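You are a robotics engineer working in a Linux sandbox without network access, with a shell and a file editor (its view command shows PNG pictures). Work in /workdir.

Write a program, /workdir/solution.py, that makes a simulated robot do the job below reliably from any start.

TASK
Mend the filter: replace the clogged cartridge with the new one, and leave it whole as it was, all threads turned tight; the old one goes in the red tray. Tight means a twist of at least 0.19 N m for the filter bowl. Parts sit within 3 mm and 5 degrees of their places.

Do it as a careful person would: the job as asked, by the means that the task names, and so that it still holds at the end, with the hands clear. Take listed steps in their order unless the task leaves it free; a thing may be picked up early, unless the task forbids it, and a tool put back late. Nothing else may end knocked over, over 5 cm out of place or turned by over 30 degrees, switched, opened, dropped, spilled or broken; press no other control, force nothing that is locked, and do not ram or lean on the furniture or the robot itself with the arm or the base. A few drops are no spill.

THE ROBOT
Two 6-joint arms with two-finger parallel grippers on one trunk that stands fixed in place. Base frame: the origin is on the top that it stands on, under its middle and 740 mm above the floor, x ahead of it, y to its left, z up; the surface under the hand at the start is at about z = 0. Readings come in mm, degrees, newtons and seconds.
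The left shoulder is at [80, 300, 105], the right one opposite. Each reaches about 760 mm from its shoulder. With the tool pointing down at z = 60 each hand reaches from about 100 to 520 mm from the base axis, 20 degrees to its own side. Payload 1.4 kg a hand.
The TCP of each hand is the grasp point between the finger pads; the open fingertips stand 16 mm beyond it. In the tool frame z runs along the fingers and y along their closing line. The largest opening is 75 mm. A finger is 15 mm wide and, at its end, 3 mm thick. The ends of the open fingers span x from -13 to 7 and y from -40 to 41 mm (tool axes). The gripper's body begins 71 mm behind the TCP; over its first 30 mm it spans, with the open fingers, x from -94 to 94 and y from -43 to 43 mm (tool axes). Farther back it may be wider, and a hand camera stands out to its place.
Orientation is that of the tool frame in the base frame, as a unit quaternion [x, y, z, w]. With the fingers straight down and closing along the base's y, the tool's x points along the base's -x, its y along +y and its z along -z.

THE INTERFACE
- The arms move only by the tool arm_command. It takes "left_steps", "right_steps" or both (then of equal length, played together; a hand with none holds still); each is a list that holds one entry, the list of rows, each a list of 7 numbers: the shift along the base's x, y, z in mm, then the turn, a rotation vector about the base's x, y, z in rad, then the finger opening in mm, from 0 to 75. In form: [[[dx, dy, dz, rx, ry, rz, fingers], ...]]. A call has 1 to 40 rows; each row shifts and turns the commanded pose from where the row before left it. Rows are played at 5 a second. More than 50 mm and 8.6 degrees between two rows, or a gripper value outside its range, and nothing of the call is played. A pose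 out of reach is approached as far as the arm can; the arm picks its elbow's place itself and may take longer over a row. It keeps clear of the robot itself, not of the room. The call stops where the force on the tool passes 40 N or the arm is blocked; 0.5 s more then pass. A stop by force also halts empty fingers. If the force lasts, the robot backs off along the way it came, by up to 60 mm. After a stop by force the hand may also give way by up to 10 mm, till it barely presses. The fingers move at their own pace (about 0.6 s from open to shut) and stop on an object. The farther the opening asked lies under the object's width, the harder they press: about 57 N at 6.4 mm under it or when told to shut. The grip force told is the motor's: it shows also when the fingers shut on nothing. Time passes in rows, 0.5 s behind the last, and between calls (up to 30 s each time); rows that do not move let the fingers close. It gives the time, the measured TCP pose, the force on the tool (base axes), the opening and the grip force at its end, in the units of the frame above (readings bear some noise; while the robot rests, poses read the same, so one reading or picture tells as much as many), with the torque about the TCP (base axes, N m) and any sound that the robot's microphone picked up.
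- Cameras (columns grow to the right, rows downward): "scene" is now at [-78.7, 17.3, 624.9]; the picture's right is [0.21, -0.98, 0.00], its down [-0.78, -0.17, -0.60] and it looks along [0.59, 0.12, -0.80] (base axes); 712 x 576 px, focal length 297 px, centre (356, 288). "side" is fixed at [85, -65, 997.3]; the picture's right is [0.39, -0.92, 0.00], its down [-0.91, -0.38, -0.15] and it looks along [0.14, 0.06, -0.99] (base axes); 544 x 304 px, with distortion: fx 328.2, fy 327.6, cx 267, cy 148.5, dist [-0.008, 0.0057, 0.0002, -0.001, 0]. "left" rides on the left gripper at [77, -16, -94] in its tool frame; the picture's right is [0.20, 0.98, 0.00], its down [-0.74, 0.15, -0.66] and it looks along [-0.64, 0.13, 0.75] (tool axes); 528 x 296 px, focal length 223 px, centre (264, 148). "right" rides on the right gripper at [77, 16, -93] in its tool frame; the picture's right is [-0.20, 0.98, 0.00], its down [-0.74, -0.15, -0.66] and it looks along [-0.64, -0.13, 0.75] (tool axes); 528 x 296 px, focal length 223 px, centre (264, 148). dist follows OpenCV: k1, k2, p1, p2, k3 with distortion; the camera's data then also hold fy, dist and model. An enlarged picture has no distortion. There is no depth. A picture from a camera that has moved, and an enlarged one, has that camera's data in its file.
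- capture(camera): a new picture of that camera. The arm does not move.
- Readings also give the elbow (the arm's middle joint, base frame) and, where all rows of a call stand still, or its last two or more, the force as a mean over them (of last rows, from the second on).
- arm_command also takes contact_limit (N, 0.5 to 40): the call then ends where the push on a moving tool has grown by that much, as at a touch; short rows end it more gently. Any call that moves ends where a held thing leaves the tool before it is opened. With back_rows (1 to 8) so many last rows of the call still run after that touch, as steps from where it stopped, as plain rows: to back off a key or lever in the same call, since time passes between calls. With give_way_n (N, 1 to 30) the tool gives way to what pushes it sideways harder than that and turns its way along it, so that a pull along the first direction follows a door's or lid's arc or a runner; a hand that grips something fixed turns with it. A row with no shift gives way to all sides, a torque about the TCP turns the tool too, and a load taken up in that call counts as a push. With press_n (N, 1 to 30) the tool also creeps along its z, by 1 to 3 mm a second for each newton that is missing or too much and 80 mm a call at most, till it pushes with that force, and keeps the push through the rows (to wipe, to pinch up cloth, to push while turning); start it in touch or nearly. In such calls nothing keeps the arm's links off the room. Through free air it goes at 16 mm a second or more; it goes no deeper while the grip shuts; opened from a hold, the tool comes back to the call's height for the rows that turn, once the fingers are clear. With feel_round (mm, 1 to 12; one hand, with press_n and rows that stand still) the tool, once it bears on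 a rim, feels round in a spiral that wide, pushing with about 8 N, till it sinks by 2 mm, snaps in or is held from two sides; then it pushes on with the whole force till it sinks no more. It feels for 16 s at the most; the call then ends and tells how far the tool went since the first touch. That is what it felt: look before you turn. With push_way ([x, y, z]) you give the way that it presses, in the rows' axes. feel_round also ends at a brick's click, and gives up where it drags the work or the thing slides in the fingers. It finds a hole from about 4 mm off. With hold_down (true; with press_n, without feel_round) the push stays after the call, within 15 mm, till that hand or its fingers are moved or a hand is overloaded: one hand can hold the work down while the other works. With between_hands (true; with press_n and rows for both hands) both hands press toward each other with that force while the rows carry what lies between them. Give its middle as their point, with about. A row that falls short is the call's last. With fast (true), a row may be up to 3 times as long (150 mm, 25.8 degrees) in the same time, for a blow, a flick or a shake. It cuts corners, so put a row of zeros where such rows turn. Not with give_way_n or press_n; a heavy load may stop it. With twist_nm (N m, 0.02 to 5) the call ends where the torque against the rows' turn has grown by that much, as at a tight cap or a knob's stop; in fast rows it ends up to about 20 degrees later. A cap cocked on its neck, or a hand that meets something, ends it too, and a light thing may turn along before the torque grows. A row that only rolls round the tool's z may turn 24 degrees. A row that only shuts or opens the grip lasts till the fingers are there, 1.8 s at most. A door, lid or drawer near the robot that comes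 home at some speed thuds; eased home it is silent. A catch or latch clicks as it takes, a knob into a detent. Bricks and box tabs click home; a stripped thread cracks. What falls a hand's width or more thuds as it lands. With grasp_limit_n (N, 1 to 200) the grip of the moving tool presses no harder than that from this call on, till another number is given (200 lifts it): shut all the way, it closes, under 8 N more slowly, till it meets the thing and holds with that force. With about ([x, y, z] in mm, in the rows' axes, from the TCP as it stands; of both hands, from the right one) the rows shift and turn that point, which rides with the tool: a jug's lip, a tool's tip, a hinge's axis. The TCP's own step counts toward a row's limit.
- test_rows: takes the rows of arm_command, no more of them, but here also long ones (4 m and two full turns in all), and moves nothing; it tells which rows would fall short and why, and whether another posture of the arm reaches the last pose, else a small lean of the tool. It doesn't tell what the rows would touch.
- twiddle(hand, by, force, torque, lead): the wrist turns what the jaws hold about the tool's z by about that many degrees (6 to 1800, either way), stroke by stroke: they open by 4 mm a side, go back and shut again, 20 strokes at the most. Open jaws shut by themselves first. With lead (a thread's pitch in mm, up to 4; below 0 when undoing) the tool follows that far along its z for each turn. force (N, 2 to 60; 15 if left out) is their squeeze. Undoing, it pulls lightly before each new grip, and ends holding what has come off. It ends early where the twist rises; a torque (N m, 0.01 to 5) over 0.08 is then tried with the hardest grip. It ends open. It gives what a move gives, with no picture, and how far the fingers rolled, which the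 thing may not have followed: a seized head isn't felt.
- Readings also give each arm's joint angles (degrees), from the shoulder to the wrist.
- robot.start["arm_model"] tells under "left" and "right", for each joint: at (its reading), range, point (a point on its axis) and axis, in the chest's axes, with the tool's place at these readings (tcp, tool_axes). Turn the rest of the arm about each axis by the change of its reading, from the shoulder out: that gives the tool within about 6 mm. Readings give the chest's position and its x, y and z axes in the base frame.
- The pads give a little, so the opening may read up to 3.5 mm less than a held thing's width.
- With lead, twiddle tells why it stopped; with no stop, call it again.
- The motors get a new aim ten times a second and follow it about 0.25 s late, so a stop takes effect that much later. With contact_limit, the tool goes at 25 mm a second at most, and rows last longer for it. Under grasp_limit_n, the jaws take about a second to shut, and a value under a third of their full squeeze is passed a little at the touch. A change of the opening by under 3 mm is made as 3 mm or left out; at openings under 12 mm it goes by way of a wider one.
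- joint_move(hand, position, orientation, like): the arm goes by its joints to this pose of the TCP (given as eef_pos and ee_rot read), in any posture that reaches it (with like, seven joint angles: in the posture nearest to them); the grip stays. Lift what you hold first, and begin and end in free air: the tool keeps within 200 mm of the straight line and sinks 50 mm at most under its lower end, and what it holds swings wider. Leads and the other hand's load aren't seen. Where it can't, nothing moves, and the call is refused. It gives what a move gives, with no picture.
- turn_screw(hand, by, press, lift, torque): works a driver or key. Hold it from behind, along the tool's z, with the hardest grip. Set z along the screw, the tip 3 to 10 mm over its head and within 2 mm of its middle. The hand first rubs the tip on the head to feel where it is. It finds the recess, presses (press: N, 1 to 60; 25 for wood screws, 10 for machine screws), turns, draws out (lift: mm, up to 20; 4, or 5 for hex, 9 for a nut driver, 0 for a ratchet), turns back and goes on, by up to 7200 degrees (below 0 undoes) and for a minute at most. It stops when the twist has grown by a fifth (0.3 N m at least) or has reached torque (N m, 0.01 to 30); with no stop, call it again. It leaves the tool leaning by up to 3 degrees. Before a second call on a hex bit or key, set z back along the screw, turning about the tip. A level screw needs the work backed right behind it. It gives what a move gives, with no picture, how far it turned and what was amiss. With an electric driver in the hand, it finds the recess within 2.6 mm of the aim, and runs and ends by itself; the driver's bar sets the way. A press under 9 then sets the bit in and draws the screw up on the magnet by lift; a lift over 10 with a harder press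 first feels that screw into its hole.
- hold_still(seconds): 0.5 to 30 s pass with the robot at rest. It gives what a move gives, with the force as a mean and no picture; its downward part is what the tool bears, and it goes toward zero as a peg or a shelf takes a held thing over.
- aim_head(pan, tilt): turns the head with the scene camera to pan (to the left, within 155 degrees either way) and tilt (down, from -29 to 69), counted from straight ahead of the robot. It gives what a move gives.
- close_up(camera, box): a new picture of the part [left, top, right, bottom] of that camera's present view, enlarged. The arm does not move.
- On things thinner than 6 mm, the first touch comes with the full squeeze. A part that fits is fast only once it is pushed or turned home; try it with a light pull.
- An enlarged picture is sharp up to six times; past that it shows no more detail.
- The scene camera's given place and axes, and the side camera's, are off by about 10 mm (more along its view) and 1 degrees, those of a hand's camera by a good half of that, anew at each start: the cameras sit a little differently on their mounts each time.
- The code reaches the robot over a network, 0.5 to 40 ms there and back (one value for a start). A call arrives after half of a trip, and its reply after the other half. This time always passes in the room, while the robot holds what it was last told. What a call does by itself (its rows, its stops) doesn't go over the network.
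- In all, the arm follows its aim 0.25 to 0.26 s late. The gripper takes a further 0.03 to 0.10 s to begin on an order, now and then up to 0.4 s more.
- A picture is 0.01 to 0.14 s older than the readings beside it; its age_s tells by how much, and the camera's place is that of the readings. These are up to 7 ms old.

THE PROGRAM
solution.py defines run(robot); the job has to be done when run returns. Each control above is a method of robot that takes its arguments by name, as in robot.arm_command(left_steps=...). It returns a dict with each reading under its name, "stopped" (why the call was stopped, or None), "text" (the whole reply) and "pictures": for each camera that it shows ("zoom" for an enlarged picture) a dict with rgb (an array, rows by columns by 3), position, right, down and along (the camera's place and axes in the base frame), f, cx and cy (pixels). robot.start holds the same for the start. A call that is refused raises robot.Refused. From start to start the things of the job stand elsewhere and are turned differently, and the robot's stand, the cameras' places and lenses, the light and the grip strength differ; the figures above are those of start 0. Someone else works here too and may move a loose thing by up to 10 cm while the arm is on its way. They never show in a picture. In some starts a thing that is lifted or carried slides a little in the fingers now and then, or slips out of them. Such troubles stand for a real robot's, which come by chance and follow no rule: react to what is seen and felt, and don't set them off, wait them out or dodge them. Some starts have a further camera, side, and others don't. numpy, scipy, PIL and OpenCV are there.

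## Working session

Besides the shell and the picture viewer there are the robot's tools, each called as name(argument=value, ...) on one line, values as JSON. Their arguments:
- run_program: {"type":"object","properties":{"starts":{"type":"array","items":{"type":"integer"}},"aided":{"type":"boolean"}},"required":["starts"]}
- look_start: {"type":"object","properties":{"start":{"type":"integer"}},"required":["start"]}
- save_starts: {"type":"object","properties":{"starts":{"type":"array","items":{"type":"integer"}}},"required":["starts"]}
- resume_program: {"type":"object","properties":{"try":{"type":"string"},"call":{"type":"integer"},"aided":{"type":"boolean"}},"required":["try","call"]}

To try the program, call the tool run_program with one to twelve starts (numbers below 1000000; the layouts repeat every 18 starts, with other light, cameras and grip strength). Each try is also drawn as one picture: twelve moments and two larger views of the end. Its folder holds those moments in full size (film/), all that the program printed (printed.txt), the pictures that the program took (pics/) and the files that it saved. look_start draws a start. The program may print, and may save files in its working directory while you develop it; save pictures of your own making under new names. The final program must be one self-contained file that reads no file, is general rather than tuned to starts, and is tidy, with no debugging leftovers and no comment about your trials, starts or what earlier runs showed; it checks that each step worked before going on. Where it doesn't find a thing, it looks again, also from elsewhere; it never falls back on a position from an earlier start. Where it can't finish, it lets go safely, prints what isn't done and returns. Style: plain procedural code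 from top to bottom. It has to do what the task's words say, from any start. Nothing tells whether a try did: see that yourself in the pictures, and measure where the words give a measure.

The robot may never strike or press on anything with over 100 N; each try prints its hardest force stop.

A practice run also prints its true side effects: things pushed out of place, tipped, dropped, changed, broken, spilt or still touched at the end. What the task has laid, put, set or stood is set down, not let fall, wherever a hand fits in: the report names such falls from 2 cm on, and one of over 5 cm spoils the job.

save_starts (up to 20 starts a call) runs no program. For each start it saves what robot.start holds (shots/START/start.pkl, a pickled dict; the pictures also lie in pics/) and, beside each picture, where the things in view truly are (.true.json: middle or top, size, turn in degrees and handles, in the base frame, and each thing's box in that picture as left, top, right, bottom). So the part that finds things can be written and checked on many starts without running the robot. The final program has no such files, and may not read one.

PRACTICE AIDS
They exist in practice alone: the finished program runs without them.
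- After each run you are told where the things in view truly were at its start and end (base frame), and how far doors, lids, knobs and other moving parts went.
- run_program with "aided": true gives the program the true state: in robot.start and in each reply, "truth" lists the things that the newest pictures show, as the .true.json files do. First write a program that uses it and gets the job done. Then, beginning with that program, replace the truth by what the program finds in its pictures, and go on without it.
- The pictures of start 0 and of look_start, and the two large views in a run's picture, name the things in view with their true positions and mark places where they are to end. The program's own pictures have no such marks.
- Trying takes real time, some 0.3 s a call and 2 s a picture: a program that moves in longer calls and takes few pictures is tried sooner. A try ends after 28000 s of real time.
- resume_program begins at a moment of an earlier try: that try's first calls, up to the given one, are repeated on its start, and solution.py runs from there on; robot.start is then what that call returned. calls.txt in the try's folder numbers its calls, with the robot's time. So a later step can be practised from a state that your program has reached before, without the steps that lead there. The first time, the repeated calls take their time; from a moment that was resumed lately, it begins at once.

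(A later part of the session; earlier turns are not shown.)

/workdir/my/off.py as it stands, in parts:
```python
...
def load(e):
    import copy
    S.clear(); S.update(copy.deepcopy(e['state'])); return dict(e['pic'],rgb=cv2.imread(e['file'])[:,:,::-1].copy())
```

```bash
cd /workdir && cat src/3_fit.py src/4_motion.py
```

```text
# ---------------------------------------------------------------- fitting outlines to pictures

def project(picture, points):
    return points[..., :2] / np.maximum(points[..., 2:], 1) * picture["f"] + (picture["cx"] - 0.5, picture["cy"] - 0.5)


def cue_image(picture, cue, blur):
    store = picture.setdefault("cues", {})
    if (cue, blur) not in store:
        red, green, blue = cv2.split(cv2.GaussianBlur(picture["rgb"].astype(np.float32), (0, 0), blur))
        total = red + green + blue + 30
        warmth = (red - blue) / total
        store[cue, blur] = {"warm": warmth, "cool": -warmth, "red": (red - green) / total,
                            "blue": (blue - np.maximum(red, green)) / total,
                            "dark": -0.15 * np.log(total) - 0.5 * np.abs(warmth),
                            "white": 0.05 * np.log(total) - np.abs(warmth)}[cue]
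    return store[cue, blur]


def sample(image, pixels):
    flat = pixels.astype(np.float32).reshape(len(pixels), -1, 2)
    values = cv2.remap(image, flat, None, cv2.INTER_LINEAR, borderMode=cv2.BORDER_REPLICATE)
    return values.reshape(pixels.shape[:-1] + image.shape[2:])


def in_view(picture, names, x=None):
    """The poses of these things in the frame of the picture's camera."""
    known = {}
    view = inverse(place(picture["camera"], x, known))
    return np.array([view @ place(name, x, known) for name in names])


def outline(picture, names, gap, x=None):
    """Points along the unhidden outlines of these things, or None if there are hardly any."""
    shown = list(names) + [name for name in tuple(SHAPES) + HANDS if name in S and name not in names]
    size = np.array(picture["rgb"].shape[1::-1])
    hulls = []
    for owner, (name, pose) in enumerate(zip(shown, in_view(picture, shown, x))):
        for piece in solids(name):
            points = carry(pose, piece["points"])
            points = points[points[:, 2] > 15]
            if len(points) >= 3:
                points = points[cv2.convexHull(project(picture, points).astype(np.float32), returnPoints=False)[:, 0]]
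                pixels = project(picture, points)
                sides = np.roll(pixels, -1, axis=0) - pixels
                lengths = np.linalg.norm(sides, axis=1) + 1e-9
                hulls.append((owner, piece, points, pixels, lengths, sides[:, ::-1] * (1, -1) / lengths[:, None]))
    found = []
    for owner, piece, points, _, lengths, normals in hulls:
        if owner >= len(names) or piece["cue"] is None:
            continue
        ends = np.cumsum(lengths)
        along = np.arange(2.0, min(ends[-1], 1e5), 4.0)
        k = np.searchsorted(ends, along)
        a, b, share = points[k], points[(k + 1) % len(points)], 1 - (ends[k] - along) / lengths[k]
        spots = a + (b - a) * (share * a[:, 2] / (share * a[:, 2] + (1 - share) * b[:, 2]))[:, None]
        pixels = project(picture, spots)
        keep = np.flatnonzero(((pixels > 3) & (pixels < size - 4)).all(axis=1))
        for its_owner, other, _, corners, _, its_normals in hulls:
            if other is not piece and other["layer"] >= piece["layer"] and len(keep):
                outside = (pixels[keep] @ its_normals.T - (corners * its_normals).sum(axis=1)).max(axis=1)
                keep = keep[outside > (-0.3 if (its_owner, other["layer"]) == (owner, piece["layer"]) else gap)]
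        found += [(owner, piece["cue"], spots[i], pixels[i], normals[k[i]]) for i in keep]
    if len(found) >= 12:
        return dict(zip(("owner", "cue", "spot", "pixel", "normal"), map(np.array, zip(*found))))
    return None


def edge_offsets(picture, line, reach):
    """How far outside each outline point the picture's edge lies, and how clear it is."""
    steps = np.arange(-reach - 1.5, reach + 1.6, 0.5)
    pixel, normal = line["pixel"], line["normal"]
    grid = (pixel[:, None, None] + steps[:, None, None] * normal[:, None, None]
            + np.array([[-1.3], [0], [1.3]]) * (normal[:, ::-1] * (1, -1))[:, None, None])
    profile = np.zeros((len(pixel), len(steps)))
    for cue in set(line["cue"]):
        mine = line["cue"] == cue
        profile[mine] = sample(cue_image(picture, cue, 0.7), grid[mine]).mean(axis=2)
    drop, steps = profile[:, :-4] - profile[:, 4:], steps[2:-2]
    peaks = (drop[:, 1:-1] >= drop[:, :-2]) & (drop[:, 1:-1] >= drop[:, 2:])
    merit = peaks * np.minimum(drop[:, 1:-1], 0.1 + 0.2 * drop[:, 1:-1]) * np.exp(-0.5 * (steps[1:-1] / reach) ** 2)
    best = merit.argmax(axis=1) + 1
    before, top, after = (drop[np.arange(len(pixel)), best + k] for k in (-1, 0, 1))
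    fine = np.clip(0.25 * (after - before) / np.maximum(2 * top - before - after, 1e-6), -0.25, 0.25)
    return steps[best] + fine, np.clip((top - 0.01) / 0.03, 0, 1) * (merit.max(axis=1) > 0)


def best_shift(picture, line, reach):
    """The shift in pixels that lays the whole outline best on the picture, and its score."""
    steps = np.linspace(-reach, reach, int(min(reach, 30)) + 1)
    shifts = np.stack(np.meshgrid(steps, steps), axis=-1).reshape(-1, 2)
    score = np.zeros(len(shifts))
    for cue in set(line["cue"]):
        mine = line["cue"] == cue
        image, normal = cue_image(picture, cue, 2.0), 4 * line["normal"][mine][:, None]
        grid = line["pixel"][mine][:, None] + shifts
        score += np.clip(sample(image, grid - normal) - sample(image, grid + normal), -0.12, 0.12).sum(axis=0)
    best = np.argmax(score * (1 - 0.1 * (shifts ** 2).sum(axis=1) / reach ** 2))
    return shifts[best], score[best] / len(line["cue"])


def observe(picture, names, hunt=0, enough=0.5):
    """Fit these things' outlines to the picture. Gives the share of them that lies on an edge;
    if that is enough, the estimate takes the picture in."""
    prior, spread, x = S["x"], S["P"], S["x"].copy()
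    free = np.unique(np.concatenate([SLOT[k] for name in (picture["camera"], *names) for k in holders(name)]))
    poses = in_view(picture, names)
    moves = np.array([(in_view(picture, names, x + 0.01 * unit) - poses) / 0.01 for unit in np.eye(len(x))[free]])
    moves = (moves @ np.linalg.inv(poses))[:, :, :3]
    for reach in ((0, 12) if hunt else ()) + (8, 6, 4, 3, 2, 2):
        line = outline(picture, names, 2 + 0.5 * (reach or 8), x)
        if line is None:
            return 0.0
        spot, normal = line["spot"], line["normal"]
        if reach:
            offset, trust = edge_offsets(picture, line, reach)
        else:
            offset, trust = normal @ best_shift(picture, line, hunt)[0], np.full(len(spot), 10 / len(spot))
        across = np.column_stack([normal, -(normal * spot[:, :2]).sum(axis=1) / spot[:, 2]]) * picture["f"] / spot[:, 2:]
        slope = np.zeros((len(spot), len(x)))
        slope[:, free] = np.einsum("ni,fnij,nj->nf", across, moves[:, line["owner"]], np.c_[spot, np.ones(len(spot))])
        step = np.zeros(len(x))
        for _ in range(5):
            weight = 0.3 * trust / (1 + ((offset - slope @ step) / (0.3 * (reach or 999))) ** 2)
            after = np.linalg.solve(np.eye(len(x)) + spread @ slope.T @ (weight[:, None] * slope), spread)
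            step = prior + after @ slope.T @ (weight * (offset + slope @ (x - prior))) - x
        x += step
    share = np.mean((trust > 0.3) & (np.abs(offset - slope @ step) < 1.3))
    if share >= enough:
        S["x"], S["P"] = x, (after + after.T) / 2
    return share


def take_picture(camera, points=None):
    """A picture; given points in the base frame, an enlarged one that just holds them."""
    for hand in HANDS:
        moved = np.abs(S[hand]["joints"] - S[hand]["seen at"])
        doubt(hand, np.r_[0.1, 0.1, 0.1, 0.02 + np.sqrt(0.001 * moved), np.zeros(6)])
        S[hand]["seen at"] = S[hand]["joints"]
    whole, name = S["first"][camera], camera if camera == "scene" else camera + " camera"
    if points is None:
        return dict(S["robot"].capture(camera=camera)["pictures"][camera], camera=name)
    pixels = project(whole, carry(inverse(place(name)), points))
    size = np.array(whole["rgb"].shape[1::-1])
    span = size * np.clip((np.ptp(pixels, axis=0) / size).max(), 1 / 6, 1)
    corner = np.clip((pixels.min(axis=0) + pixels.max(axis=0) - span) / 2, 0, size - span)
    part = [int(v) for v in (*corner, *(corner + span))]
    return dict(S["robot"].close_up(camera=camera, box=part)["pictures"]["zoom"], camera=name)


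def on_plane(picture, pixels, height):
    """Where the rays through these pixels meet a level plane."""
    camera = place(picture["camera"])
    flat = (np.atleast_2d(pixels) - (picture["cx"] - 0.5, picture["cy"] - 0.5)) / picture["f"]
    rays = np.c_[flat, np.ones(len(flat))] @ camera[:3, :3].T
    return camera[:3, 3] + rays * (height - camera[2, 3]) / np.minimum(rays[:, 2:], -1e-3)


# ---------------------------------------------------------------- keeping clear

def held_by(hand):
    return [part for part in PARTS if part in S and hand in holders(part)]


def skin(hand, opening, load=True):
    """Points on the gripper, its camera and what it holds, in the tool frame."""
    finger = np.array([(6, 3, 16), (-5, 3, 16), (6, 7, -11), (-17, 2, 2), (-37, 3, -20), (6, 14, -27),
                       (6, 21, -43), (-25, 12, -43), (-58, 3, -43), (6, 25, -60), (-70, 22, -70)]) + (0, opening / 2, 0)
    points = [finger, finger * (1, -1, 1), box((-94, -60, -25, 20), range(-60, 61, 30), (-71,)),
              box((65, 90), (-28, 0, 28), (-82, -106))]
    for part in held_by(hand) if load else ():
        radius, height = SIZE[part]
        points.append(carry(inverse(place(hand)) @ place(part), lathe((radius, 0), (radius, height))[::5]))
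    return np.vstack(points)


def posts(without=()):
    """All that stands on the bench, as upright posts: x, y, radius and top."""
    rows = [(*S["trunk"], 60, 700)]
    fixed = dict(head=[(0, 0, 36, 72), (0, 50, 20, 52), (0, -50, 20, 52), (0, 40, 68, 25), (0, -40, 68, 25)],
                 tray=[(x, y, 42, 42) for x in (-32, 32) for y in (-32, 32)],
                 board=[(x, y, 6, 24) for x, y in PEGS] + [(60, y, 130, 120) for y in (-460, 460)])
    for name, members in fixed.items():
        if name in S and name not in without:
            rows += [(*carry(place(name), (x, y, 0))[:2], radius, top) for x, y, radius, top in members]
    for part in PARTS:
        if part in S and part not in without and holders(part)[-1] not in HANDS:
            radius, height = SIZE[part]
            top = carry(place(part), lathe((radius, 0), (radius, height)))[:, 2].max()
            rows += [(*carry(place(part), (0, 0, share * height))[:2], radius, top) for share in (0.1, 0.5, 0.9)]
    return np.array(rows)


def room(points, things):
    """The least distance from these points to those posts."""
    beside = np.linalg.norm(points[:, None, :2] - things[:, :2], axis=2) - things[:, 2]
    return np.maximum(beside, points[:, None, 2] - things[:, 3]).min()


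def ground(points):
    """The height of the board or bench under these points."""
    return BOARD_TOP * (np.abs(carry(inverse(place("board")), points)[..., :2]) < (130, 300)).all(axis=-1)


def possible(hand, pose, rise, without, opening):
    """Whether the gripper fits in at this pose and the arm can rise straight from it."""
    local = skin(hand, opening, load=False)
    points = carry(pose, local)
    return ((points[:, 2] - ground(points) > 0.08 * np.hypot(local[:, 0], local[:, 2])).all()
            and room(points, posts(without)) > 8
            and all(margin(hand, joints_for(hand, above(pose, height))) > 2.5 for height in (rise, 0)))


# ---------------------------------------------------------------- moving

def row_between(old, new, opening):
    return [float(v) for v in (*(new[:3, 3] - old[:3, 3]), *np.radians(turn_between(new, old)), opening)]


def drive(paths, pace=1.0, **options):
    """Play each hand's list of joint angles. Gives the reason if the call was stopped."""
    tracks = {hand: np.array([solve(hand, S[hand]["aim"], S[hand]["joints"]), *path]) for hand, path in paths.items()}
    if min(margin(hand, track) for hand, track in tracks.items()) < -90:
        raise Trouble("a pose is out of reach")
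    need = 1e-6
    for hand, track in tracks.items():
        poses = [forward(hand, joints)[0] for joints in track]
        rows = np.array([row_between(*pair, 0) for pair in zip(poses, poses[1:])])
        need = np.maximum(need, np.max([np.linalg.norm(rows[:, :3], axis=1) / 30, np.linalg.norm(rows[:, 3:6], axis=1) / 0.11,
                                        np.abs(np.diff(track, axis=0)).max(axis=1) / 7], axis=0))
    clock = np.r_[0, np.cumsum(need)] / pace
    count = int(clock[-1]) + 1
    marks = np.interp(np.arange(1, count + 1) / count * clock[-1], clock, range(len(clock)))
    for chunk in np.array_split(marks, count // 40 + 1):
        steps, aims = {}, {}
        for hand, track in tracks.items():
            low, high = S[hand]["range"].T
            joints = np.column_stack([np.interp(chunk, range(len(track)), column) for column in track.T])
            poses = [S[hand]["aim"]] + [forward(hand, np.clip(j, low + 0.3, high - 0.3))[0] for j in joints]
            steps[hand + "_steps"] = [[row_between(*pair, S[hand]["opening"]) for pair in zip(poses, poses[1:])]]
            aims[hand] = poses[-1]
        take_reply(S["robot"].arm_command(**steps, **options))
        stopped = S["reply"]["stopped"] or ("out of reach" if "out of reach" in S["reply"]["text"] else None)
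        for hand in tracks:
            S[hand]["aim"] = read_pose(hand) if stopped else aims[hand]
        if stopped:
            for hand in tracks:
                S[hand].update(goal=S[hand]["joints"], lead=np.zeros(6))
            return stopped
    return None


def must(stopped):
    if stopped:
        raise Trouble(stopped)


def straight(hand, pose, count):
    """Joint angles along the straight way from the hand's last goal to this pose."""
    joints = S[hand]["goal"]
    old, path = true_pose(hand, joints), []
    for share in np.arange(1, count + 1) / count:
        between = frame(old[:3, 3] + share * (pose[:3, 3] - old[:3, 3]),
                        turn_by(share * turn_between(pose, old)) @ old[:3, :3])
        joints = joints_for(hand, between, joints)
        path.append(joints)
    if margin(hand, np.array(path)) < -1:
        raise Trouble("a pose is out of reach")


def yielding(hand, force):
    """How far the command must lie beyond the goal for the soft joints to press with this force."""
    pose, points, axes = forward(hand, S[hand]["goal"])
    return np.cross(axes, pose[:3, 3] - points) @ np.asarray(force, float) / 1000 / STIFFNESS


def glide(hand, pose, pace=0.5):
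    path = straight(hand, pose, 4)
    S[hand]["goal"] = path[-1]
    must(drive({hand: path + S[hand]["lead"]}, pace))


def press(hand, force):
    must(drive({hand: [S[hand]["goal"] + S[hand]["lead"] + yielding(hand, force)]}, 0.2))


def reach(hand, pose, within=1.2):
    """Glide through free air, then make up for what the joints lag."""
    glide(hand, pose)
    arm = S[hand]
    for _ in range(4):
        now = place(hand)
        if np.linalg.norm(pose[:3, 3] - now[:3, 3]) < within and np.linalg.norm(turn_between(pose, now)) < 0.7 * within:
            break
        arm["lead"] = np.clip(arm["lead"] + 0.8 * (arm["goal"] - arm["joints"]), -2, 2)
        must(drive({hand: [arm["goal"] + arm["lead"]]}))


def travel(hand, pose):
    """Go up as far as the things on the way ask, across and down to this pose."""
    goal = joints_for(hand, pose)
    if margin(hand, goal) < 0:
        raise Trouble("a pose is out of reach")
    points, things = skin(hand, width(hand)), posts()
    ends = np.array([S[hand]["joints"], goal])
    for height in range(35, 200, 15):
        for end in ends:
            while carry(true_pose(hand, end), points)[:, 2].min() < height and margin(hand, end) > -1:
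                end[1] -= 0.5
        swept = np.vstack([carry(true_pose(hand, joints), points) for joints in np.linspace(*ends, 25)])
        if room(swept, things) > 16 and swept[:, 2].min() > 28:
            break
    S[hand].update(goal=goal, lead=np.zeros(6))
    must(drive({hand: [*ends, goal]}))


def set_fingers(hand, opening, force=200):
    S[hand]["opening"] = opening
    rows = [[0.0] * 6 + [float(opening)]] * 2
    take_reply(S["robot"].arm_command(**{hand + "_steps": [rows]}, grasp_limit_n=force))


def rest(hand):
    """Take the hand out of the way of the other one and of the head camera."""
    side = np.sign(S[hand]["points"][0, 1])
    point = S[hand]["points"][0] * (1, 1, 0) + turn(UP, 15 * side) @ (230, 0, 240)
    travel(hand, frame(point, tool_axes(15 * side, 25)))
```

```bash
cd /workdir && cat src/5_find.py src/6_job.py
```

```text
# ---------------------------------------------------------------- finding things

SEATS = {"old": ("head", 56), "new": ("head", 56), "cap": ("head", 118), "bowl": ("head", 57)}
STANDING = [0.01, 0.05, 0.05]


def blobs(picture, cue, level):
    _, _, stats, centres = cv2.connectedComponentsWithStats((cue_image(picture, cue, 1.0) > level).astype(np.uint8))
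    return [centres[i] for i in np.argsort(-stats[:, 4]) if i and stats[i, 4] > 20]


def around(name, border):
    """Points that enclose a thing, for an enlarged picture."""
    points = carry(place(name), np.vstack([piece["points"] for piece in solids(name)]))
    return np.vstack([points + step for step in box(*[(-border, border)] * 2, (0,))])


def best_turn(picture, names, lay, angles):
    """Lay a thing out at the angle at which its outline suits the picture best."""
    scores = []
    for angle in angles:
        lay(angle)
        line = outline(picture, names, 3)
        scores.append(-1 if line is None else best_shift(picture, line, 8)[1])
    lay(angles[int(np.argmax(scores))])


def find_filter():
    whole = take_picture("scene")
    for pixel in blobs(whole, "blue", 0.12):
        point = on_plane(whole, pixel, 40)[0] * (1, 1, 0)
        if 120 < point[0] < 480 and abs(point[1]) < 300:
            assume("head", frame((-44.5, 0, 0)), "board", [0.6, 0.6, 0.01, 0.01, 0.01, 0.4])
            best_turn(whole, ["head", "board"], lambda angle: assume(
                "board", frame(point, turn(UP, angle)) @ frame((44.5, 0, 0)), None, [10, 10, *STANDING, 4]), range(0, 360, 5))
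            if observe(take_picture("scene", around("board", 10)), ["head", "board"], hunt=14, enough=0.4) >= 0.4:
                return
    raise Trouble("the filter was not found")


def find_tray():
    whole = take_picture("scene")
    for pixel in blobs(whole, "red", 0.25):
        point = on_plane(whole, pixel, 30)[0]
        point[2] = ground(point)
        if 50 < point[0] < 550 and abs(point[1]) < 500:
            best_turn(whole, ["tray"], lambda angle: assume(
                "tray", frame(point, turn(UP, angle)), None, [10, 10, *STANDING, 8]), range(0, 90, 10))
            if observe(whole, ["tray"], hunt=8) >= 0.5:
                return
    raise Trouble("the tray was not found")


def marks():
    return ["head", "board"] + [part for part in ("cap",) if "bowl" in S and S["bowl"]["holder"] == "head"]


def look(hand):
    """Set the arm's errors right by a picture of the filter and its board."""
    doubt("board", [0.2, 0.2, 0, 0, 0, 0.03])
    picture = take_picture(hand)
    unsure = np.sqrt(np.diag(S["P"])[SLOT[hand]][3:9].max())
    return observe(picture, marks(), hunt=36 if unsure > 1 else 10) >= 0.5


def calibrate(hand):
    if observe(dict(S["first"][hand], camera=hand + " camera"), [hand], hunt=14) < 0.5:
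        raise Trouble("the fingers were not found")
    centre, seen = place("head")[:3, 3], 0
    for swing, back, height, lean in ((0, 130, 170, 28), (45, 70, 190, 12), (-45, 70, 190, 12), (0, 70, 180, 10)):
        heading = bearing(hand, centre) + swing
        for more in range(0, 24, 3):
            pose = frame(centre + turn(UP, heading) @ (-back, 0, height), tool_axes(heading, lean + more))
            if margin(hand, joints_for(hand, pose)) > 2:
                travel(hand, pose)
                seen += look(hand)
                break
    if seen < 2:
        raise Trouble("the filter was not seen from the hand")


# ---------------------------------------------------------------- picking and placing

PINCH = 9  # how far beyond the TCP the fingers take a part's axis
GRIP_HEIGHT = {"bowl": 60, "cap": 11, "old": 50, "new": 50}
SQUEEZE = {"bowl": 25, "cap": 25, "old": 25, "new": 15}
SWINGS = (0, 20, -20, 40, -40, 60, -60, 80, -80)


def span(part):
    return min(75, 2 * SIZE[part][0] + 24)


def riders(part):
    return [other for other in PARTS if other in S and part in holders(other)]


def pinch_pose(point, heading, lean):
    axes = tool_axes(heading, lean)
    return frame(point - PINCH * axes[:, 2], axes)


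def grip_point(part):
    return carry(place(part), (0, 0, GRIP_HEIGHT[part]))


def upright_grip(hand, part, point, lean, rise, without):
    """A heading at which the hand can hold a standing part by this point, or None."""
    for swing in SWINGS:
        heading = bearing(hand, point) + swing
        if possible(hand, pinch_pose(point, heading, lean), rise, without, span(part)):
            return heading
    return None


def holding_pose(hand, part, foot, heading):
    """The hand's pose at which the part that it holds stands upright on this point."""
    grip = inverse(place(hand)) @ place(part)
    axes = tool_axes(heading)
    axis = axes @ grip[:3, 2]
    axes = turn(np.cross(axis, UP) + 1e-9, np.degrees(np.arccos(np.clip(axis[2], -1, 1)))) @ axes
    return frame(foot - axes @ grip[:3, 3], axes)


def hover_height(part):
    return SIZE[part][1] - GRIP_HEIGHT[part] + 22


def pick(hand, part, heading, lean, rise):
    hover = hover_height(part)
    set_fingers(hand, span(part))
    travel(hand, above(pinch_pose(grip_point(part), heading, lean), hover))
    look(hand)
    look_at(hand, part)
    pose = pinch_pose(grip_point(part), heading, lean)
    reach(hand, above(pose, hover - 8), 3)
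    reach(hand, above(pose, 4), 2)
    reach(hand, pose)
    set_fingers(hand, 0, SQUEEZE[part])
    if abs(width(hand) - 2 * SIZE[part][0]) > 4.5:
        raise Trouble("missed")
    hand_over(part, hand, [2, 1, 2, 1.5, 2, 1.5])
    glide(hand, above(pose, rise))


def let_go(hand, part):
    set_fingers(hand, span(part))
    foot = place(part)[:3, 3]
    assume(part, frame((*foot[:2], ground(foot))), None, [3, 3, *STANDING, 0.01])
    glide(hand, above(true_pose(hand, S[hand]["goal"]), hover_height(part)))


def set_down(hand, part, foot, heading):
    travel(hand, above(holding_pose(hand, part, foot, heading), 25))
    look(hand)
    look_in_hand(hand, part)
    pose = holding_pose(hand, part, foot, heading)
    reach(hand, above(pose, 8), 3)
    reach(hand, above(pose, 1), 2)
    press(hand, -3 * UP)
    press(hand, -1 * UP)
    let_go(hand, part)


def park(hand, part):
    """Stand a part on a free spot of the board."""
    things = posts(riders(part))
    spots = carry(place("board"), box(range(-90, 71, 20), range(-260, 261, 20), (BOARD_TOP,)))
    free = np.array([room(spot[None], things) for spot in spots]) - SIZE[part][0]
    merit = np.minimum(free, 45) - 0.05 * np.abs(np.linalg.norm(spots[:, :2] - S[hand]["points"][0, :2], axis=1) - 280)
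    for index in np.argsort(-merit)[:30]:
        for swing in SWINGS:
            heading = bearing(hand, spots[index]) + swing
            if possible(hand, holding_pose(hand, part, spots[index], heading), 45, riders(part), span(part)):
                return set_down(hand, part, spots[index], heading)
    raise Trouble("no free spot")


def turning_pose(hand, height, swing):
    centre = place("head")[:3, 3]
    return frame(centre + height * UP, tool_axes(bearing(hand, centre) + swing))


def turning_plan():
    plans = [(min(6, *(margin(hand, joints_for(hand, turning_pose(hand, height + 10, swing))) for swing in (-70, 0, 70)))
              + 0.1 * height, hand, height) for hand in HANDS for height in (84, 90, 96)]
    return max(plans)[1:]


def turning_path(hand, height, first, last, sink):
    count = int(abs(last - first) / 10) + 1
    joints, path = S[hand]["goal"], []
    for share in np.arange(1, count + 1) / count:
        joints = joints_for(hand, turning_pose(hand, height - sink * share, first + share * (last - first)), joints)
        path.append(joints)
    S[hand]["goal"] = joints


def other(hand):
    return HANDS[1 - HANDS.index(hand)]


def flipped(part):
    return frame((0, 0, SIZE[part][1]), turn((1, 0, 0), 180))


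def meeting(hand):
    """Poses at which this hand holds the old cartridge level and the other takes its free end."""
    helper, plans = other(hand), []
    side = np.sign(S[hand]["points"][0, 1])
    grips = {hand: inverse(place("old")) @ place(hand),
             helper: flipped("old") @ pinch_pose(GRIP_HEIGHT["old"] * UP, 0, 10)}
    for ahead in (230, 260, 290):
        level = frame((ahead, -45 * side, 215), turn((1, 0, 0), -90 * side))
        best = {}
        for who, back in ((hand, 50), (helper, -70)):
            options = []
            for spin in range(0, 360, 30):
                there, away = (level @ frame(z * UP, turn(UP, spin)) @ grips[who] for z in (0, back))
                joints = np.array([joints_for(who, pose) for pose in (there, away)])
                options.append((min(margin(who, joints), 25) - 0.05 * np.nan_to_num(abs(joints[0, 5])), spin, there))
            best[who] = max(options, key=lambda option: option[0])
        plans.append((min(best[hand][0], best[helper][0]), best[hand][2], best[helper][2]))
    return max(plans, key=lambda plan: plan[0])[1:]
```

```bash
cd /workdir && cat my/e1.py my/devtail.py my/build.py my/off.py my/v.py my/t8.py
```

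```text
def from_truth(part):
    t=true_rel(part)
    if t is None: return
    H=place('head'); c=carry(H,t[0])
    if t[1]<10: assume(part,frame(c-UP*SIZE[part][1]/2),None,[1,1,*STANDING,.01])
def look_at(hand,part):
    p=take_picture(hand,around(part,15))
    if S[part]['holder'] is None: from_truth(part)
    say(compare(part))
def look_in_hand(hand,part):
    p=take_picture(hand,around(part,15)); say(compare(part))
def peek(*parts):
    take_picture('scene',around('head',10)); say('TRUTH',[(p,true_rel(p)) for p in parts])
def unscrew():
    hand,height=turning_plan(); say(hand,height)
    travel(hand,pinch_pose(place('head')[:3,3]+165*UP,bearing(hand,place('head')[:3,3]),16)); look(hand)
    for lean in range(0,20):
        if margin(hand,joints_for(hand,pinch_pose(place('head')[:3,3]+125*UP,bearing(hand,place('head')[:3,3]),lean)))>2: break
    reach(hand,pinch_pose(place('head')[:3,3]+125*UP,bearing(hand,place('head')[:3,3]),lean),2)
    reach(hand,turning_pose(hand,height,0)); look(hand)
    at=0
    for k in range(9):
        must(drive({hand:turning_path(hand,height,at,-70,0)}))
        reach(hand,turning_pose(hand,height,-70))
        set_fingers(hand,0,25); at=-70
        if k==0:
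            for a in (1,2,3,4,5,6,8,10,14,20,30,45,70):
                must(drive({hand:turning_path(hand,height,at,-70+a,0)+S[hand]['lead']})); at=-70+a; show(hand,a)
        must(drive({hand:turning_path(hand,height,at,70,-1.2)},0.8)); at=70; show(hand,'turned')
        if k>=7:
            press(hand,4*UP);press(hand,8*UP); peek('bowl'); press(hand,0*UP)
        set_fingers(hand,75)
    must(drive({hand:turning_path(hand,height,at,0,0)}))
    glide(hand,pinch_pose(place('head')[:3,3]+125*UP,bearing(hand,place('head')[:3,3]),lean))
    glide(hand,pinch_pose(place('head')[:3,3]+170*UP,bearing(hand,place('head')[:3,3]),18))
    assume('bowl',frame((0,0,66)),'head',[.5,.5,1,.5,.5,.01])
    return hand
def take(hand,part,rise,also=None):
    for lean in range(10,40,3):
        heading=upright_grip(hand,part,grip_point(part),lean,max(rise,hover_height(part)),riders(part)+[p for p in PARTS if p in S and 'head' in holders(p) and 'head' in holders(part)])
        if heading is not None and (also is None or upright_grip(hand,part,place('head')[:3,3]+UP*(also[0]+GRIP_HEIGHT[part]),lean,also[1],PARTS) is not None): break
    say('lean',lean,'heading',heading)
    pick(hand,part,heading,lean,rise)
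def run(robot):
    begin(robot)
    find_filter()
    for part in ('bowl','cap','old'): assume(part,frame((0,0,SEATS[part][1])),'head',[.3,.3,.3,.3,.3,.01])
    find_tray()
    take_picture('scene',around('board',60)); from_truth('new')
    for hand in HANDS:
        calibrate(hand); rest(hand)
    hand=unscrew()
    take(hand,'bowl',80)
    look_in_hand(hand,'bowl')
    park(hand,'bowl')
    look(hand); look_at(hand,'bowl')
    rest(hand)
    take_picture('scene',around('board',60))
def resumed1():
    hand,helper='right','left'
    S['bowl']['holder']=None
    assume('cap',frame((0,0,62)),'old',[.2,.2,.2,.3,.3,.01])
    take(hand,'cap',45)
    T=place('cap')@frame((0,0,-62)); assume('old',frame((0,0,-62)),'cap',[.3,.3,.3,.5,.5,.01])
    look_in_hand(hand,'old'); say(compare('cap'))
    mine,its=meeting(hand)
    travel(hand,mine); reach(hand,mine,2)
    look_in_hand(hand,'old')
    take_picture('scene',around('old',90)); say(compare('old'))
    grip=inverse(place('old'))@its
    grip[:3,3]=(flipped('old')@frame((0,0,GRIP_HEIGHT['old'])))[:3,3]-PINCH*grip[:3,2]
    set_fingers(helper,75)
    for back in (70,35):
        pose=place('old')@frame(-back*UP)@grip
        travel(helper,pose) if back==70 else reach(helper,pose,2)
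        p=take_picture(helper); observe(p,['cap','old'],hunt=40,enough=.4)
        p=take_picture(helper,around('old',25)); observe(p,['cap','old'],hunt=10,enough=.4)
    pose=place('old')@grip
    reach(helper,place('old')@frame(-6*UP)@grip,2); reach(helper,pose)
    take_picture(helper); take_picture('scene',around('old',60))
    set_fingers(helper,0,50); set_fingers(hand,0,50)
    take_picture(helper)
    axis=place('old')[:3,2]; gap=(place(hand)-place(helper))[:3,3]@axis
    for force in (3,6,9,12,15,18,22,26,30):
        drive({h:[S[h]['goal']+S[h]['lead']+yielding(h,s*force*axis)] for h,s in((hand,1),(helper,-1))},.2)
        show(hand,force);show(helper,force); d=(place(hand)-place(helper))[:3,3]@axis-gap; say('apart',d)
        if d>14: break
    assume('old',inverse(grip)@flipped('old'),helper,[2,1,2,2,2,2])
    for h,s in ((helper,-1),(hand,1)): glide(h,frame(s*35*axis)@true_pose(h,S[h]['goal']))
    take_picture('scene',around('cap',90)); take_picture(hand)
    park(hand,'cap'); look_at(hand,'cap'); rest(hand)
    foot=carry(place('tray'),(0,0,4))
    set_down(helper,'old',foot,bearing(helper,foot)); look_at(helper,'old'); rest(helper)
    take_picture('scene',around('board',60))

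def insert(hand,part,forces,height,clear):
    seat=carry(place(SEATS[part][0]),(0,0,height))
    for swing in SWINGS:
        heading=bearing(hand,seat)+swing
        if possible(hand,holding_pose(hand,part,seat,heading),clear+8,PARTS,span(part)): break
    travel(hand,above(holding_pose(hand,part,seat,heading),clear+8))
    look(hand); look_in_hand(hand,part); peek(part)
    seat=carry(place(SEATS[part][0]),(0,0,height))
    pose=holding_pose(hand,part,seat,heading)
    reach(hand,above(pose,clear+2),1)
    look_in_hand(hand,part); peek(part)
    glide(hand,pose,.2); show(hand,'in'); peek(part)
    for f in forces:
        press(hand,-f*UP); say(compare(part))
    peek(part)
    press(hand,0*UP)
    set_fingers(hand,span(part))
    assume(part,frame((0,0,height)),'head',[.5,.5,1,1,1,.01])
    glide(hand,above(true_pose(hand,S[hand]['goal']),hover_height(part)))
    look(hand); look_at(hand,part); peek(part)
def resumed():
    hand,helper='right','left'
    T=place('cap')
    assume('cap',inverse(place(hand))@T,hand,[1,1,1,1,1,1])
    park(hand,'cap'); look_at(hand,'cap'); rest(hand)
    foot=carry(place('tray'),(0,0,4))
    set_down(helper,'old',foot,bearing(helper,foot)); look_at(helper,'old'); rest(helper)
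    take_picture('scene',around('board',60))
    take(hand,'new',25,(56,30)); look_in_hand(hand,'new')
    insert(hand,'new',(3,6),56,16)
    take(hand,'cap',25,(118,30)); look_in_hand(hand,'cap')
    insert(hand,'cap',(3,6,10,15,20,25),118,8)
    take(hand,'bowl',25,(66,80)); look_in_hand(hand,'bowl')
    insert(hand,'bowl',(3,5),66,68)
    rest(hand)


import pickle, time, traceback, os
np.set_printoptions(precision=1, suppress=True, linewidth=200)
DEV = dict(out=None, calls=0, pics=[], truth={}, depth=0, states={})
TRUE = {'bowl':'filter bowl','cap':'centring cap','old':'clogged cartridge','new':'new cartridge','head':'filter head','tray':'red tray'}
def say(*a):
    print(f"[{DEV['calls']} {S['reply']['t'] if S else 0}]", ' '*DEV['depth'], *a, file=DEV['out'], flush=True)
def snapshot():
    import copy
    d={k:copy.deepcopy(v) for k,v in S.items() if k not in('robot','first','reply')}
    d['reply']={k:v for k,v in S['reply'].items() if k not in('pictures','truth','arm_model')}
    d['first']={k:{a:(b if a!='rgb' else np.zeros(b.shape[:2]+(0,),np.uint8)) for a,b in v.items() if a!='cues'} for k,v in S['first'].items()}
    return d
class Spy:
    def __init__(s, r): s.r=r; s.start=r.start
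    def __getattr__(s, n):
        def f(**k):
            r=getattr(s.r,n)(**k); DEV['calls']+=1
            if n in('capture','close_up'): DEV['truth']={t['name']:t for t in r.get('truth') or []}
            if r.get('stopped'): say('STOPPED',r['stopped'])
            extra=[l for l in r['text'].split('\n') if not l.startswith(('left','right','chest','head','t:'))] if n not in('capture','close_up') else []
            if extra: say('TEXT',extra)
            return r
        return f
def true_rel(part):
    t,h=DEV['truth'].get(TRUE[part]),DEV['truth'].get('filter head') or DEV.get('head')
    if h: DEV['head']=h
    if not t or not h: return None
    return np.array(t['centre'])-np.array(h['centre'])*(1,1,0),t['tilt'],t['yaw']
def est_rel(part):
    T=place(part); H=place('head'); yaw=np.degrees(np.arctan2(H[1,0],H[0,0]))
    return turn(UP,-yaw)@(carry(T,(0,0,SIZE[part][1]/2))-H[:3,3]),np.degrees(np.arccos(np.clip(T[2,2],-1,1)))
def compare(part):
    t=true_rel(part); e=est_rel(part)
    return f'{part}: est {e[0]} tilt {e[1]:.1f}'+(f' ERR {e[0]-t[0]} true tilt {t[1]}' if t else '')
def show(hand,tag=''):
    r=S['reply']; a=S[hand]; G=true_pose(hand,a['goal']); N=place(hand)
    say(tag,hand,'at',N[:3,3],'off',N[:3,3]-G[:3,3],turn_between(N,G),'F',r[hand+'_contact_force'],'T',r[hand+'_wrist_torque'],'w',r[hand+'_grip_width'],r[hand+'_gripper_force'],'q',a['joints'].round(0))
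_observe,_take=observe,take_picture
def take_picture(camera,points=None):
    p=_take(camera,points); p['n']=DEV['calls']
    DEV['pics'].append(dict(n=DEV['calls'],pic={k:v for k,v in p.items() if k!='rgb'},state=snapshot(),truth=DEV['truth'],stack=[f.name for f in traceback.extract_stack() if f.name!='g'][-5:-1]))
    return p
def observe(picture,names,*a,**k):
    cam=picture['camera']; h=cam.split()[0]; ref=h if h in HANDS else cam
    b=inverse(place('head'))@place(ref) if 'head' in S else None; t=time.time()
    r=_observe(picture,names,*a,**k)
    d='' if b is None else ((inverse(place('head'))@place(ref))[:3,3]-b[:3,3],turn_between(inverse(place('head'))@place(ref),b))
    say('observe',picture.get('n'),h,names,f'share {r:.2f}',*d,*[compare(p) for p in names if p in PARTS])
    return r
def traced(name):
    f=globals()[name]
    def g(*a,**k):
        say('>',name,*[x for x in a if isinstance(x,(str,int,float))]); 
        if DEV['depth']<2: DEV['states'][DEV['calls'],name]=snapshot()
        DEV['depth']+=1
        try: return f(*a,**k)
        except Trouble as e:
            say('TROUBLE',e); raise
        finally: DEV['depth']-=1
    globals()[name]=g
def shown(name):
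    f=globals()[name]
    def g(hand,*a,**k):
        n=DEV['calls']; r=f(hand,*a,**k); show(hand,f"{name}({DEV['calls']-n})"); return r
    globals()[name]=g
for _n in ('find_filter','find_tray','calibrate','pick','park','set_down','unscrew','split','insert','screw_down','rest','fetch','locate','stand_up','remove_bowl','remove_old','fit_part','recover','final_check'):
    if _n in globals(): traced(_n)
for _n in ('reach','press','set_fingers'): shown(_n)
_run=run
def run(robot):
    DEV['out']=open('log.txt','w'); t=time.time()
    try:
        if 'RESUME' in globals():
            import base64,zlib
            S.clear(); S.update(pickle.loads(zlib.decompress(base64.b64decode(RESUME)))); S['robot']=Spy(robot); DEV['calls']=RESUME_CALL
            resumed()
        else: _run(Spy(robot))
    except Exception:
        say(traceback.format_exc()); print(traceback.format_exc()[-300:])
    say('real',time.time()-t,'cpu',time.process_time())
    pickle.dump(dict(pics=DEV['pics'],states=DEV['states']),open('dev.pkl','wb'))
import sys,glob,pickle,zlib,base64
s=''.join(open(f).read() for f in sorted(glob.glob('/workdir/src/[0-9]*.py')))
a=sys.argv[1:]
if a and a[0]=='final': open('/workdir/solution.py','w').write(s); sys.exit()
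open('/workdir/my/lib.py','w').write(s)
if a and a[0]!='-': s+=open(a[0]).read()
if len(a)>1:
    st=pickle.load(open(a[1]+'/dev.pkl','rb'))['states']; k=[k for k in st if k[0]==int(a[2])][0]
    s+=f"\nRESUME={base64.b64encode(zlib.compress(pickle.dumps(st[k])))!r}\nRESUME_CALL={k[0]}\n"
open('/workdir/solution.py','w').write(s+open('/workdir/my/devtail.py').read())
import sys,pickle,glob,json,time,os
sys.path.insert(0,'/workdir/my')
exec(open('/workdir/my/lib.py').read())
from mont import mont
np.set_printoptions(precision=1,suppress=True,linewidth=200)
def draw(pic,names,scale=1.5,gap=2,im=None):
    if im is None: im=cv2.resize(np.ascontiguousarray(pic['rgb'][:,:,::-1]),None,fx=scale,fy=scale,interpolation=cv2.INTER_CUBIC)
    line=outline(pic,names,gap)
    if line:
        off,tr=edge_offsets(pic,line,2)
        for p,o,t in zip(line['pixel'],off,tr):
            cv2.circle(im,tuple(int(v) for v in ((p+.5)*scale-.5)*8),8,(0,255,0) if t>.3 and abs(o)<1.3 else (255,0,255),-1,cv2.LINE_AA,3)
    return im
def pics(d):
    out=pickle.load(open(d+'/dev.pkl','rb'))['pics']; files=sorted(glob.glob(d+'/pics/*.png'))
    files=[f for f in files if not os.path.basename(f).startswith('000_')]
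    files.sort(key=lambda f:int(os.path.basename(f).split('_')[0]))
    for e,f in zip(out,files[-len(out):]): e['file']=f; e['dir']=d
    return out
def load(e):
    import copy
    S.clear(); S.update(copy.deepcopy(e['state'])); return dict(e['pic'],rgb=cv2.imread(e['file'])[:,:,::-1].copy())
from off import *
d=sorted(glob.glob(f'/workdir/runs/{sys.argv[1]}*'))[0]; E={e['n']:e for e in pics(d)}; ims=[]
for a in sys.argv[3:]:
    n,*names=a.split(':'); p=load(E[int(n)]); names=[k for k in names if k]
    im=draw(p,names,600/p['rgb'].shape[1]) if names else cv2.resize(p['rgb'][:,:,::-1],None,fx=600/p['rgb'].shape[1],fy=600/p['rgb'].shape[1],interpolation=cv2.INTER_AREA)
    if im.shape[0]>400: im=im[(im.shape[0]-400)//2:][:400].copy()
    cv2.putText(im,n,(5,20),0,.6,(0,0,255),2); ims.append(im)
mont(ims,'/workdir/my/m.png',int(sys.argv[2]))
from off import *
class R:
    def __init__(s,st): s.start=st
    def capture(s,camera): return dict(pictures={camera:dict(s.start['pictures'][camera])})
    def close_up(s,camera,box):
        p=dict(s.start['pictures'][camera]); k=p['rgb'].shape[1]/(box[2]-box[0]); H,W=p['rgb'].shape[:2]
        p['rgb']=cv2.warpAffine(p['rgb'],np.array([[k,0,(.5-box[0])*k-.5],[0,k,(.5-box[1])*k-.5]]),(W,H),flags=cv2.INTER_CUBIC); p['f']*=k; p['cx']=(p['cx']-box[0])*k; p['cy']=(p['cy']-box[1])*k
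        return dict(pictures=dict(zoom=p))
if __name__=='__main__':
  for d in sorted(glob.glob('shots/*')):
    st=pickle.load(open(d+'/start.pkl','rb')); T={t['name']:t for t in json.load(open(d+'/pics/000_scene.true.json'))['things']}
    begin(R(st)); t=time.time()
    try:
        find_filter(); find_tray(); H=place('head')
        f=[round(observe(dict(S["first"][hand], camera=hand + " camera"), [hand], hunt=14),2) for hand in HANDS]
        print(d,(H[:3,3]-T['filter head']['centre'])[:2],round(np.degrees(np.arctan2(H[1,0],H[0,0])),1),(inverse(H)@place('tray'))[:2,3],*f,round(time.time()-t,1))
    except Trouble as e: print(d,e)
```

```bash
cd /workdir && ls runs && tail -n 30 runs/015_start1/log.txt | cut -c1-260; tail -n 5 runs/015_start1/calls.txt | cut -c1-200; python3 -c "
import pickle
print(list(pickle.load(open('runs/015_start1/dev.pkl','rb'))['states']))"; cat my/last.sh my/mont.py
```

```text
002_start0
004_start0
005_start0
006_start0
007_start0
008_start0
009_start0
010_start1
010_start10
010_start2
010_start7
011_start0
011_start1
012_start0
012_start1
013_start1
014_start1
015_start1
[294 434.2]  > pick right bowl 19.341668443793512 19 25
[295 435.6]   set_fingers(1) right at [304.7  -2.8 168.2] off [ 0.3 -0.1  1.9] [ 0.4 -0.3 -0. ] F [-1.0, -1.0, -1.1] T [-0.01, 0.03, 0.02] w 75.0 0.1 q [49. 25. 63. 81. 88.  0.]
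[297 437.9]   observe 297 right ['head', 'board'] share 0.98 [0.2 0.3 0.2] [ 0.  -0.1  0.1]
[298 437.9]   bowl: est [  96.1 -170.    52.9] tilt 0.0 ERR [ 0.1 -0.  -0.1] true tilt 0
[300 439.5]   reach(2) right at [ 400.5 -171.   115.1] off [ 0.4  0.5 -0.8] [-0.1 -0.1  0.4] F [2.2, 0.3, -0.1] T [0.03, 0.0, 0.04] w 75.0 0.1 q [19. 14. 92. 59. 89.  2.]
[301 440.7]   reach(1) right at [ 399.5 -170.9   86.2] off [-0.6  0.6  1.3] [-0.1 -0.1  0.4] F [1.3, -0.3, 1.4] T [-0.01, 0.05, 0.03] w 75.0 0.1 q [20. 14. 98. 52. 89.  2.]
[302 441.4]   reach(1) right at [ 400.  -170.8   81.8] off [-0.1  0.7  0.9] [-0.1 -0.1  0.4] F [1.4, -0.4, 0.6] T [0.04, -0.02, 0.01] w 75.0 0.1 q [20. 14. 98. 52. 89.  2.]
[303 443.2]   set_fingers(1) right at [ 399.8 -170.4   80.6] off [-0.3  1.  -0.3] [-0.1 -0.2  0.4] F [1.1, 1.0, 1.0] T [-0.06, 0.02, -0.03] w 55.0 24.2 q [20. 14. 99. 51. 89.  2.]
[305 444.1]  bowl: est [  94.3 -170.5   71.9] tilt 0.7 ERR [0.3 0.5 0.9] true tilt 1
[305 444.1]  > insert right bowl 66 68
[307 446.9]   observe 307 right ['head', 'board'] share 1.00 [-0.2  0.  -1. ] [-0.1  0.1  0. ]
[308 446.9]   bowl: est [  1.7   0.6 180.2] tilt 0.9 ERR [ 1.7 -0.4  0.2] true tilt 1
[309 446.9]   TRUTH [('bowl', (array([  0.,   1., 180.]), 1, 69.0))]
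[312 449.3]   reach(3) right at [303.3  -1.7 203.7] off [-0.2  0.7 -0.5] [ 0.1 -0.2  0.3] F [0.7, 1.7, -0.4] T [0.03, 0.01, 0.04] w 55.0 23.9 q [49. 21. 61. 82. 88.  1.]
[313 449.3]   bowl: est [ -0.1   0.8 176. ] tilt 0.2 ERR [ 1.9 -1.2  1. ] true tilt 0
[314 449.3]   TRUTH [('bowl', (array([ -2.,   2., 175.]), 0, 68.0))]
[315 453.2]   in right at [303.3  -1.3 137. ] off [-0.2  1.1  2.7] [ 0.2 -0.1  0.2] F [0.1, -1.2, 0.1] T [-0.12, 0.04, 0.04] w 55.0 24.7 q [49. 17. 82. 65. 88.  1.]
[316 453.2]   TRUTH [('bowl', (array([ -2.,   2., 109.]), 0, 68.0))]
[317 454.1]   press(1) right at [302.7  -1.1 137. ] off [-0.9  1.3  2.7] [ 0.2 -0.3  0.2] F [1.3, 1.2, 4.0] T [-0.08, 0.01, 0.05] w 55.0 24.6 q [49. 17. 82. 64. 88.  1.]
[317 454.1]   bowl: est [ -0.6   1.4 109.2] tilt 0.3 ERR [ 1.4 -0.6  0.2] true tilt 0
[318 454.9]   press(1) right at [303.4  -2.  136.8] off [-0.1  0.4  2.5] [ 0.1 -0.3  0. ] F [-0.6, -0.6, 2.9] T [-0.05, 0.01, -0.02] w 55.0 24.7 q [49. 17. 82. 64. 88.  1.]
[318 454.9]   bowl: est [  0.1   0.4 109. ] tilt 0.3 ERR [ 2.1 -1.6  0. ] true tilt 0
[319 454.9]   TRUTH [('bowl', (array([ -2.,   2., 109.]), 0, 67.0))]
[320 456.1]   press(1) right at [303.8  -1.8 136.6] off [0.3 0.7 2.3] [ 0.4 -0.3 -0. ] F [1.1, 1.9, 0.5] T [-0.03, 0.05, 0.02] w 55.0 24.0 q [49. 17. 82. 64. 88.  1.]
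[321 457.2]   set_fingers(1) right at [304.2  -1.3 136. ] off [0.6 1.2 1.7] [ 0.5 -0.5  0. ] F [1.1, 1.4, -0.5] T [-0.01, 0.04, 0.0] w 75.0 0.0 q [49. 17. 82. 64. 88.  1.]
[323 458.6]   observe 323 right ['head', 'board', 'cap'] share 0.98 [0.1 0.3 0.5] [ 0.  -0.1  0.1] cap: est [  0.3  -0.1 125.7] tilt 0.1 ERR [ 0.3 -0.1 -0.3] true tilt 0
[324 458.6]   bowl: est [  0.1  -0.  106.5] tilt 0.1 ERR [ 0.1 -0.  -0.5] true tilt 0
[325 458.6]   TRUTH [('bowl', (array([  0.,   0., 107.]), 0, 68.0))]
[325 458.6]  > rest right
[326 461.9]  real 167.44169449806213 cpu 2.594251291
322 458.6 s arm_command
323 458.6 s capture
324 458.7 s close_up
325 458.7 s close_up
326 461.9 s arm_command
[(194, 'park'), (194, 'set_down'), (205, 'rest'), (206, 'set_down'), (217, 'rest'), (219, 'pick'), (231, 'insert'), (253, 'pick'), (268, 'insert'), (294, 'pick'), (305, 'insert'), (325, 'rest')]
#!/bin/bash
ls -dt /workdir/runs/* | head -${1:-1} | tail -1
import sys, cv2, numpy as np
def mont(files, out, cols=3, w=None):
    ims=[cv2.imread(f) if isinstance(f,str) else f for f in files]
    if w: ims=[cv2.resize(i,(w,int(i.shape[0]*w/i.shape[1])),interpolation=cv2.INTER_AREA if w<i.shape[1] else cv2.INTER_CUBIC) for i in ims]
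    H=max(i.shape[0] for i in ims); W=max(i.shape[1] for i in ims)
    rows=(len(ims)+cols-1)//cols
    M=np.zeros((rows*H,cols*W,3),np.uint8)
    for k,i in enumerate(ims):
        M[k//cols*H:k//cols*H+i.shape[0], k%cols*W:k%cols*W+i.shape[1]]=i
    cv2.imwrite(out,M)
if __name__=='__main__':
    mont(sys.argv[4:], sys.argv[1], int(sys.argv[2]), int(sys.argv[3]) or None)
```

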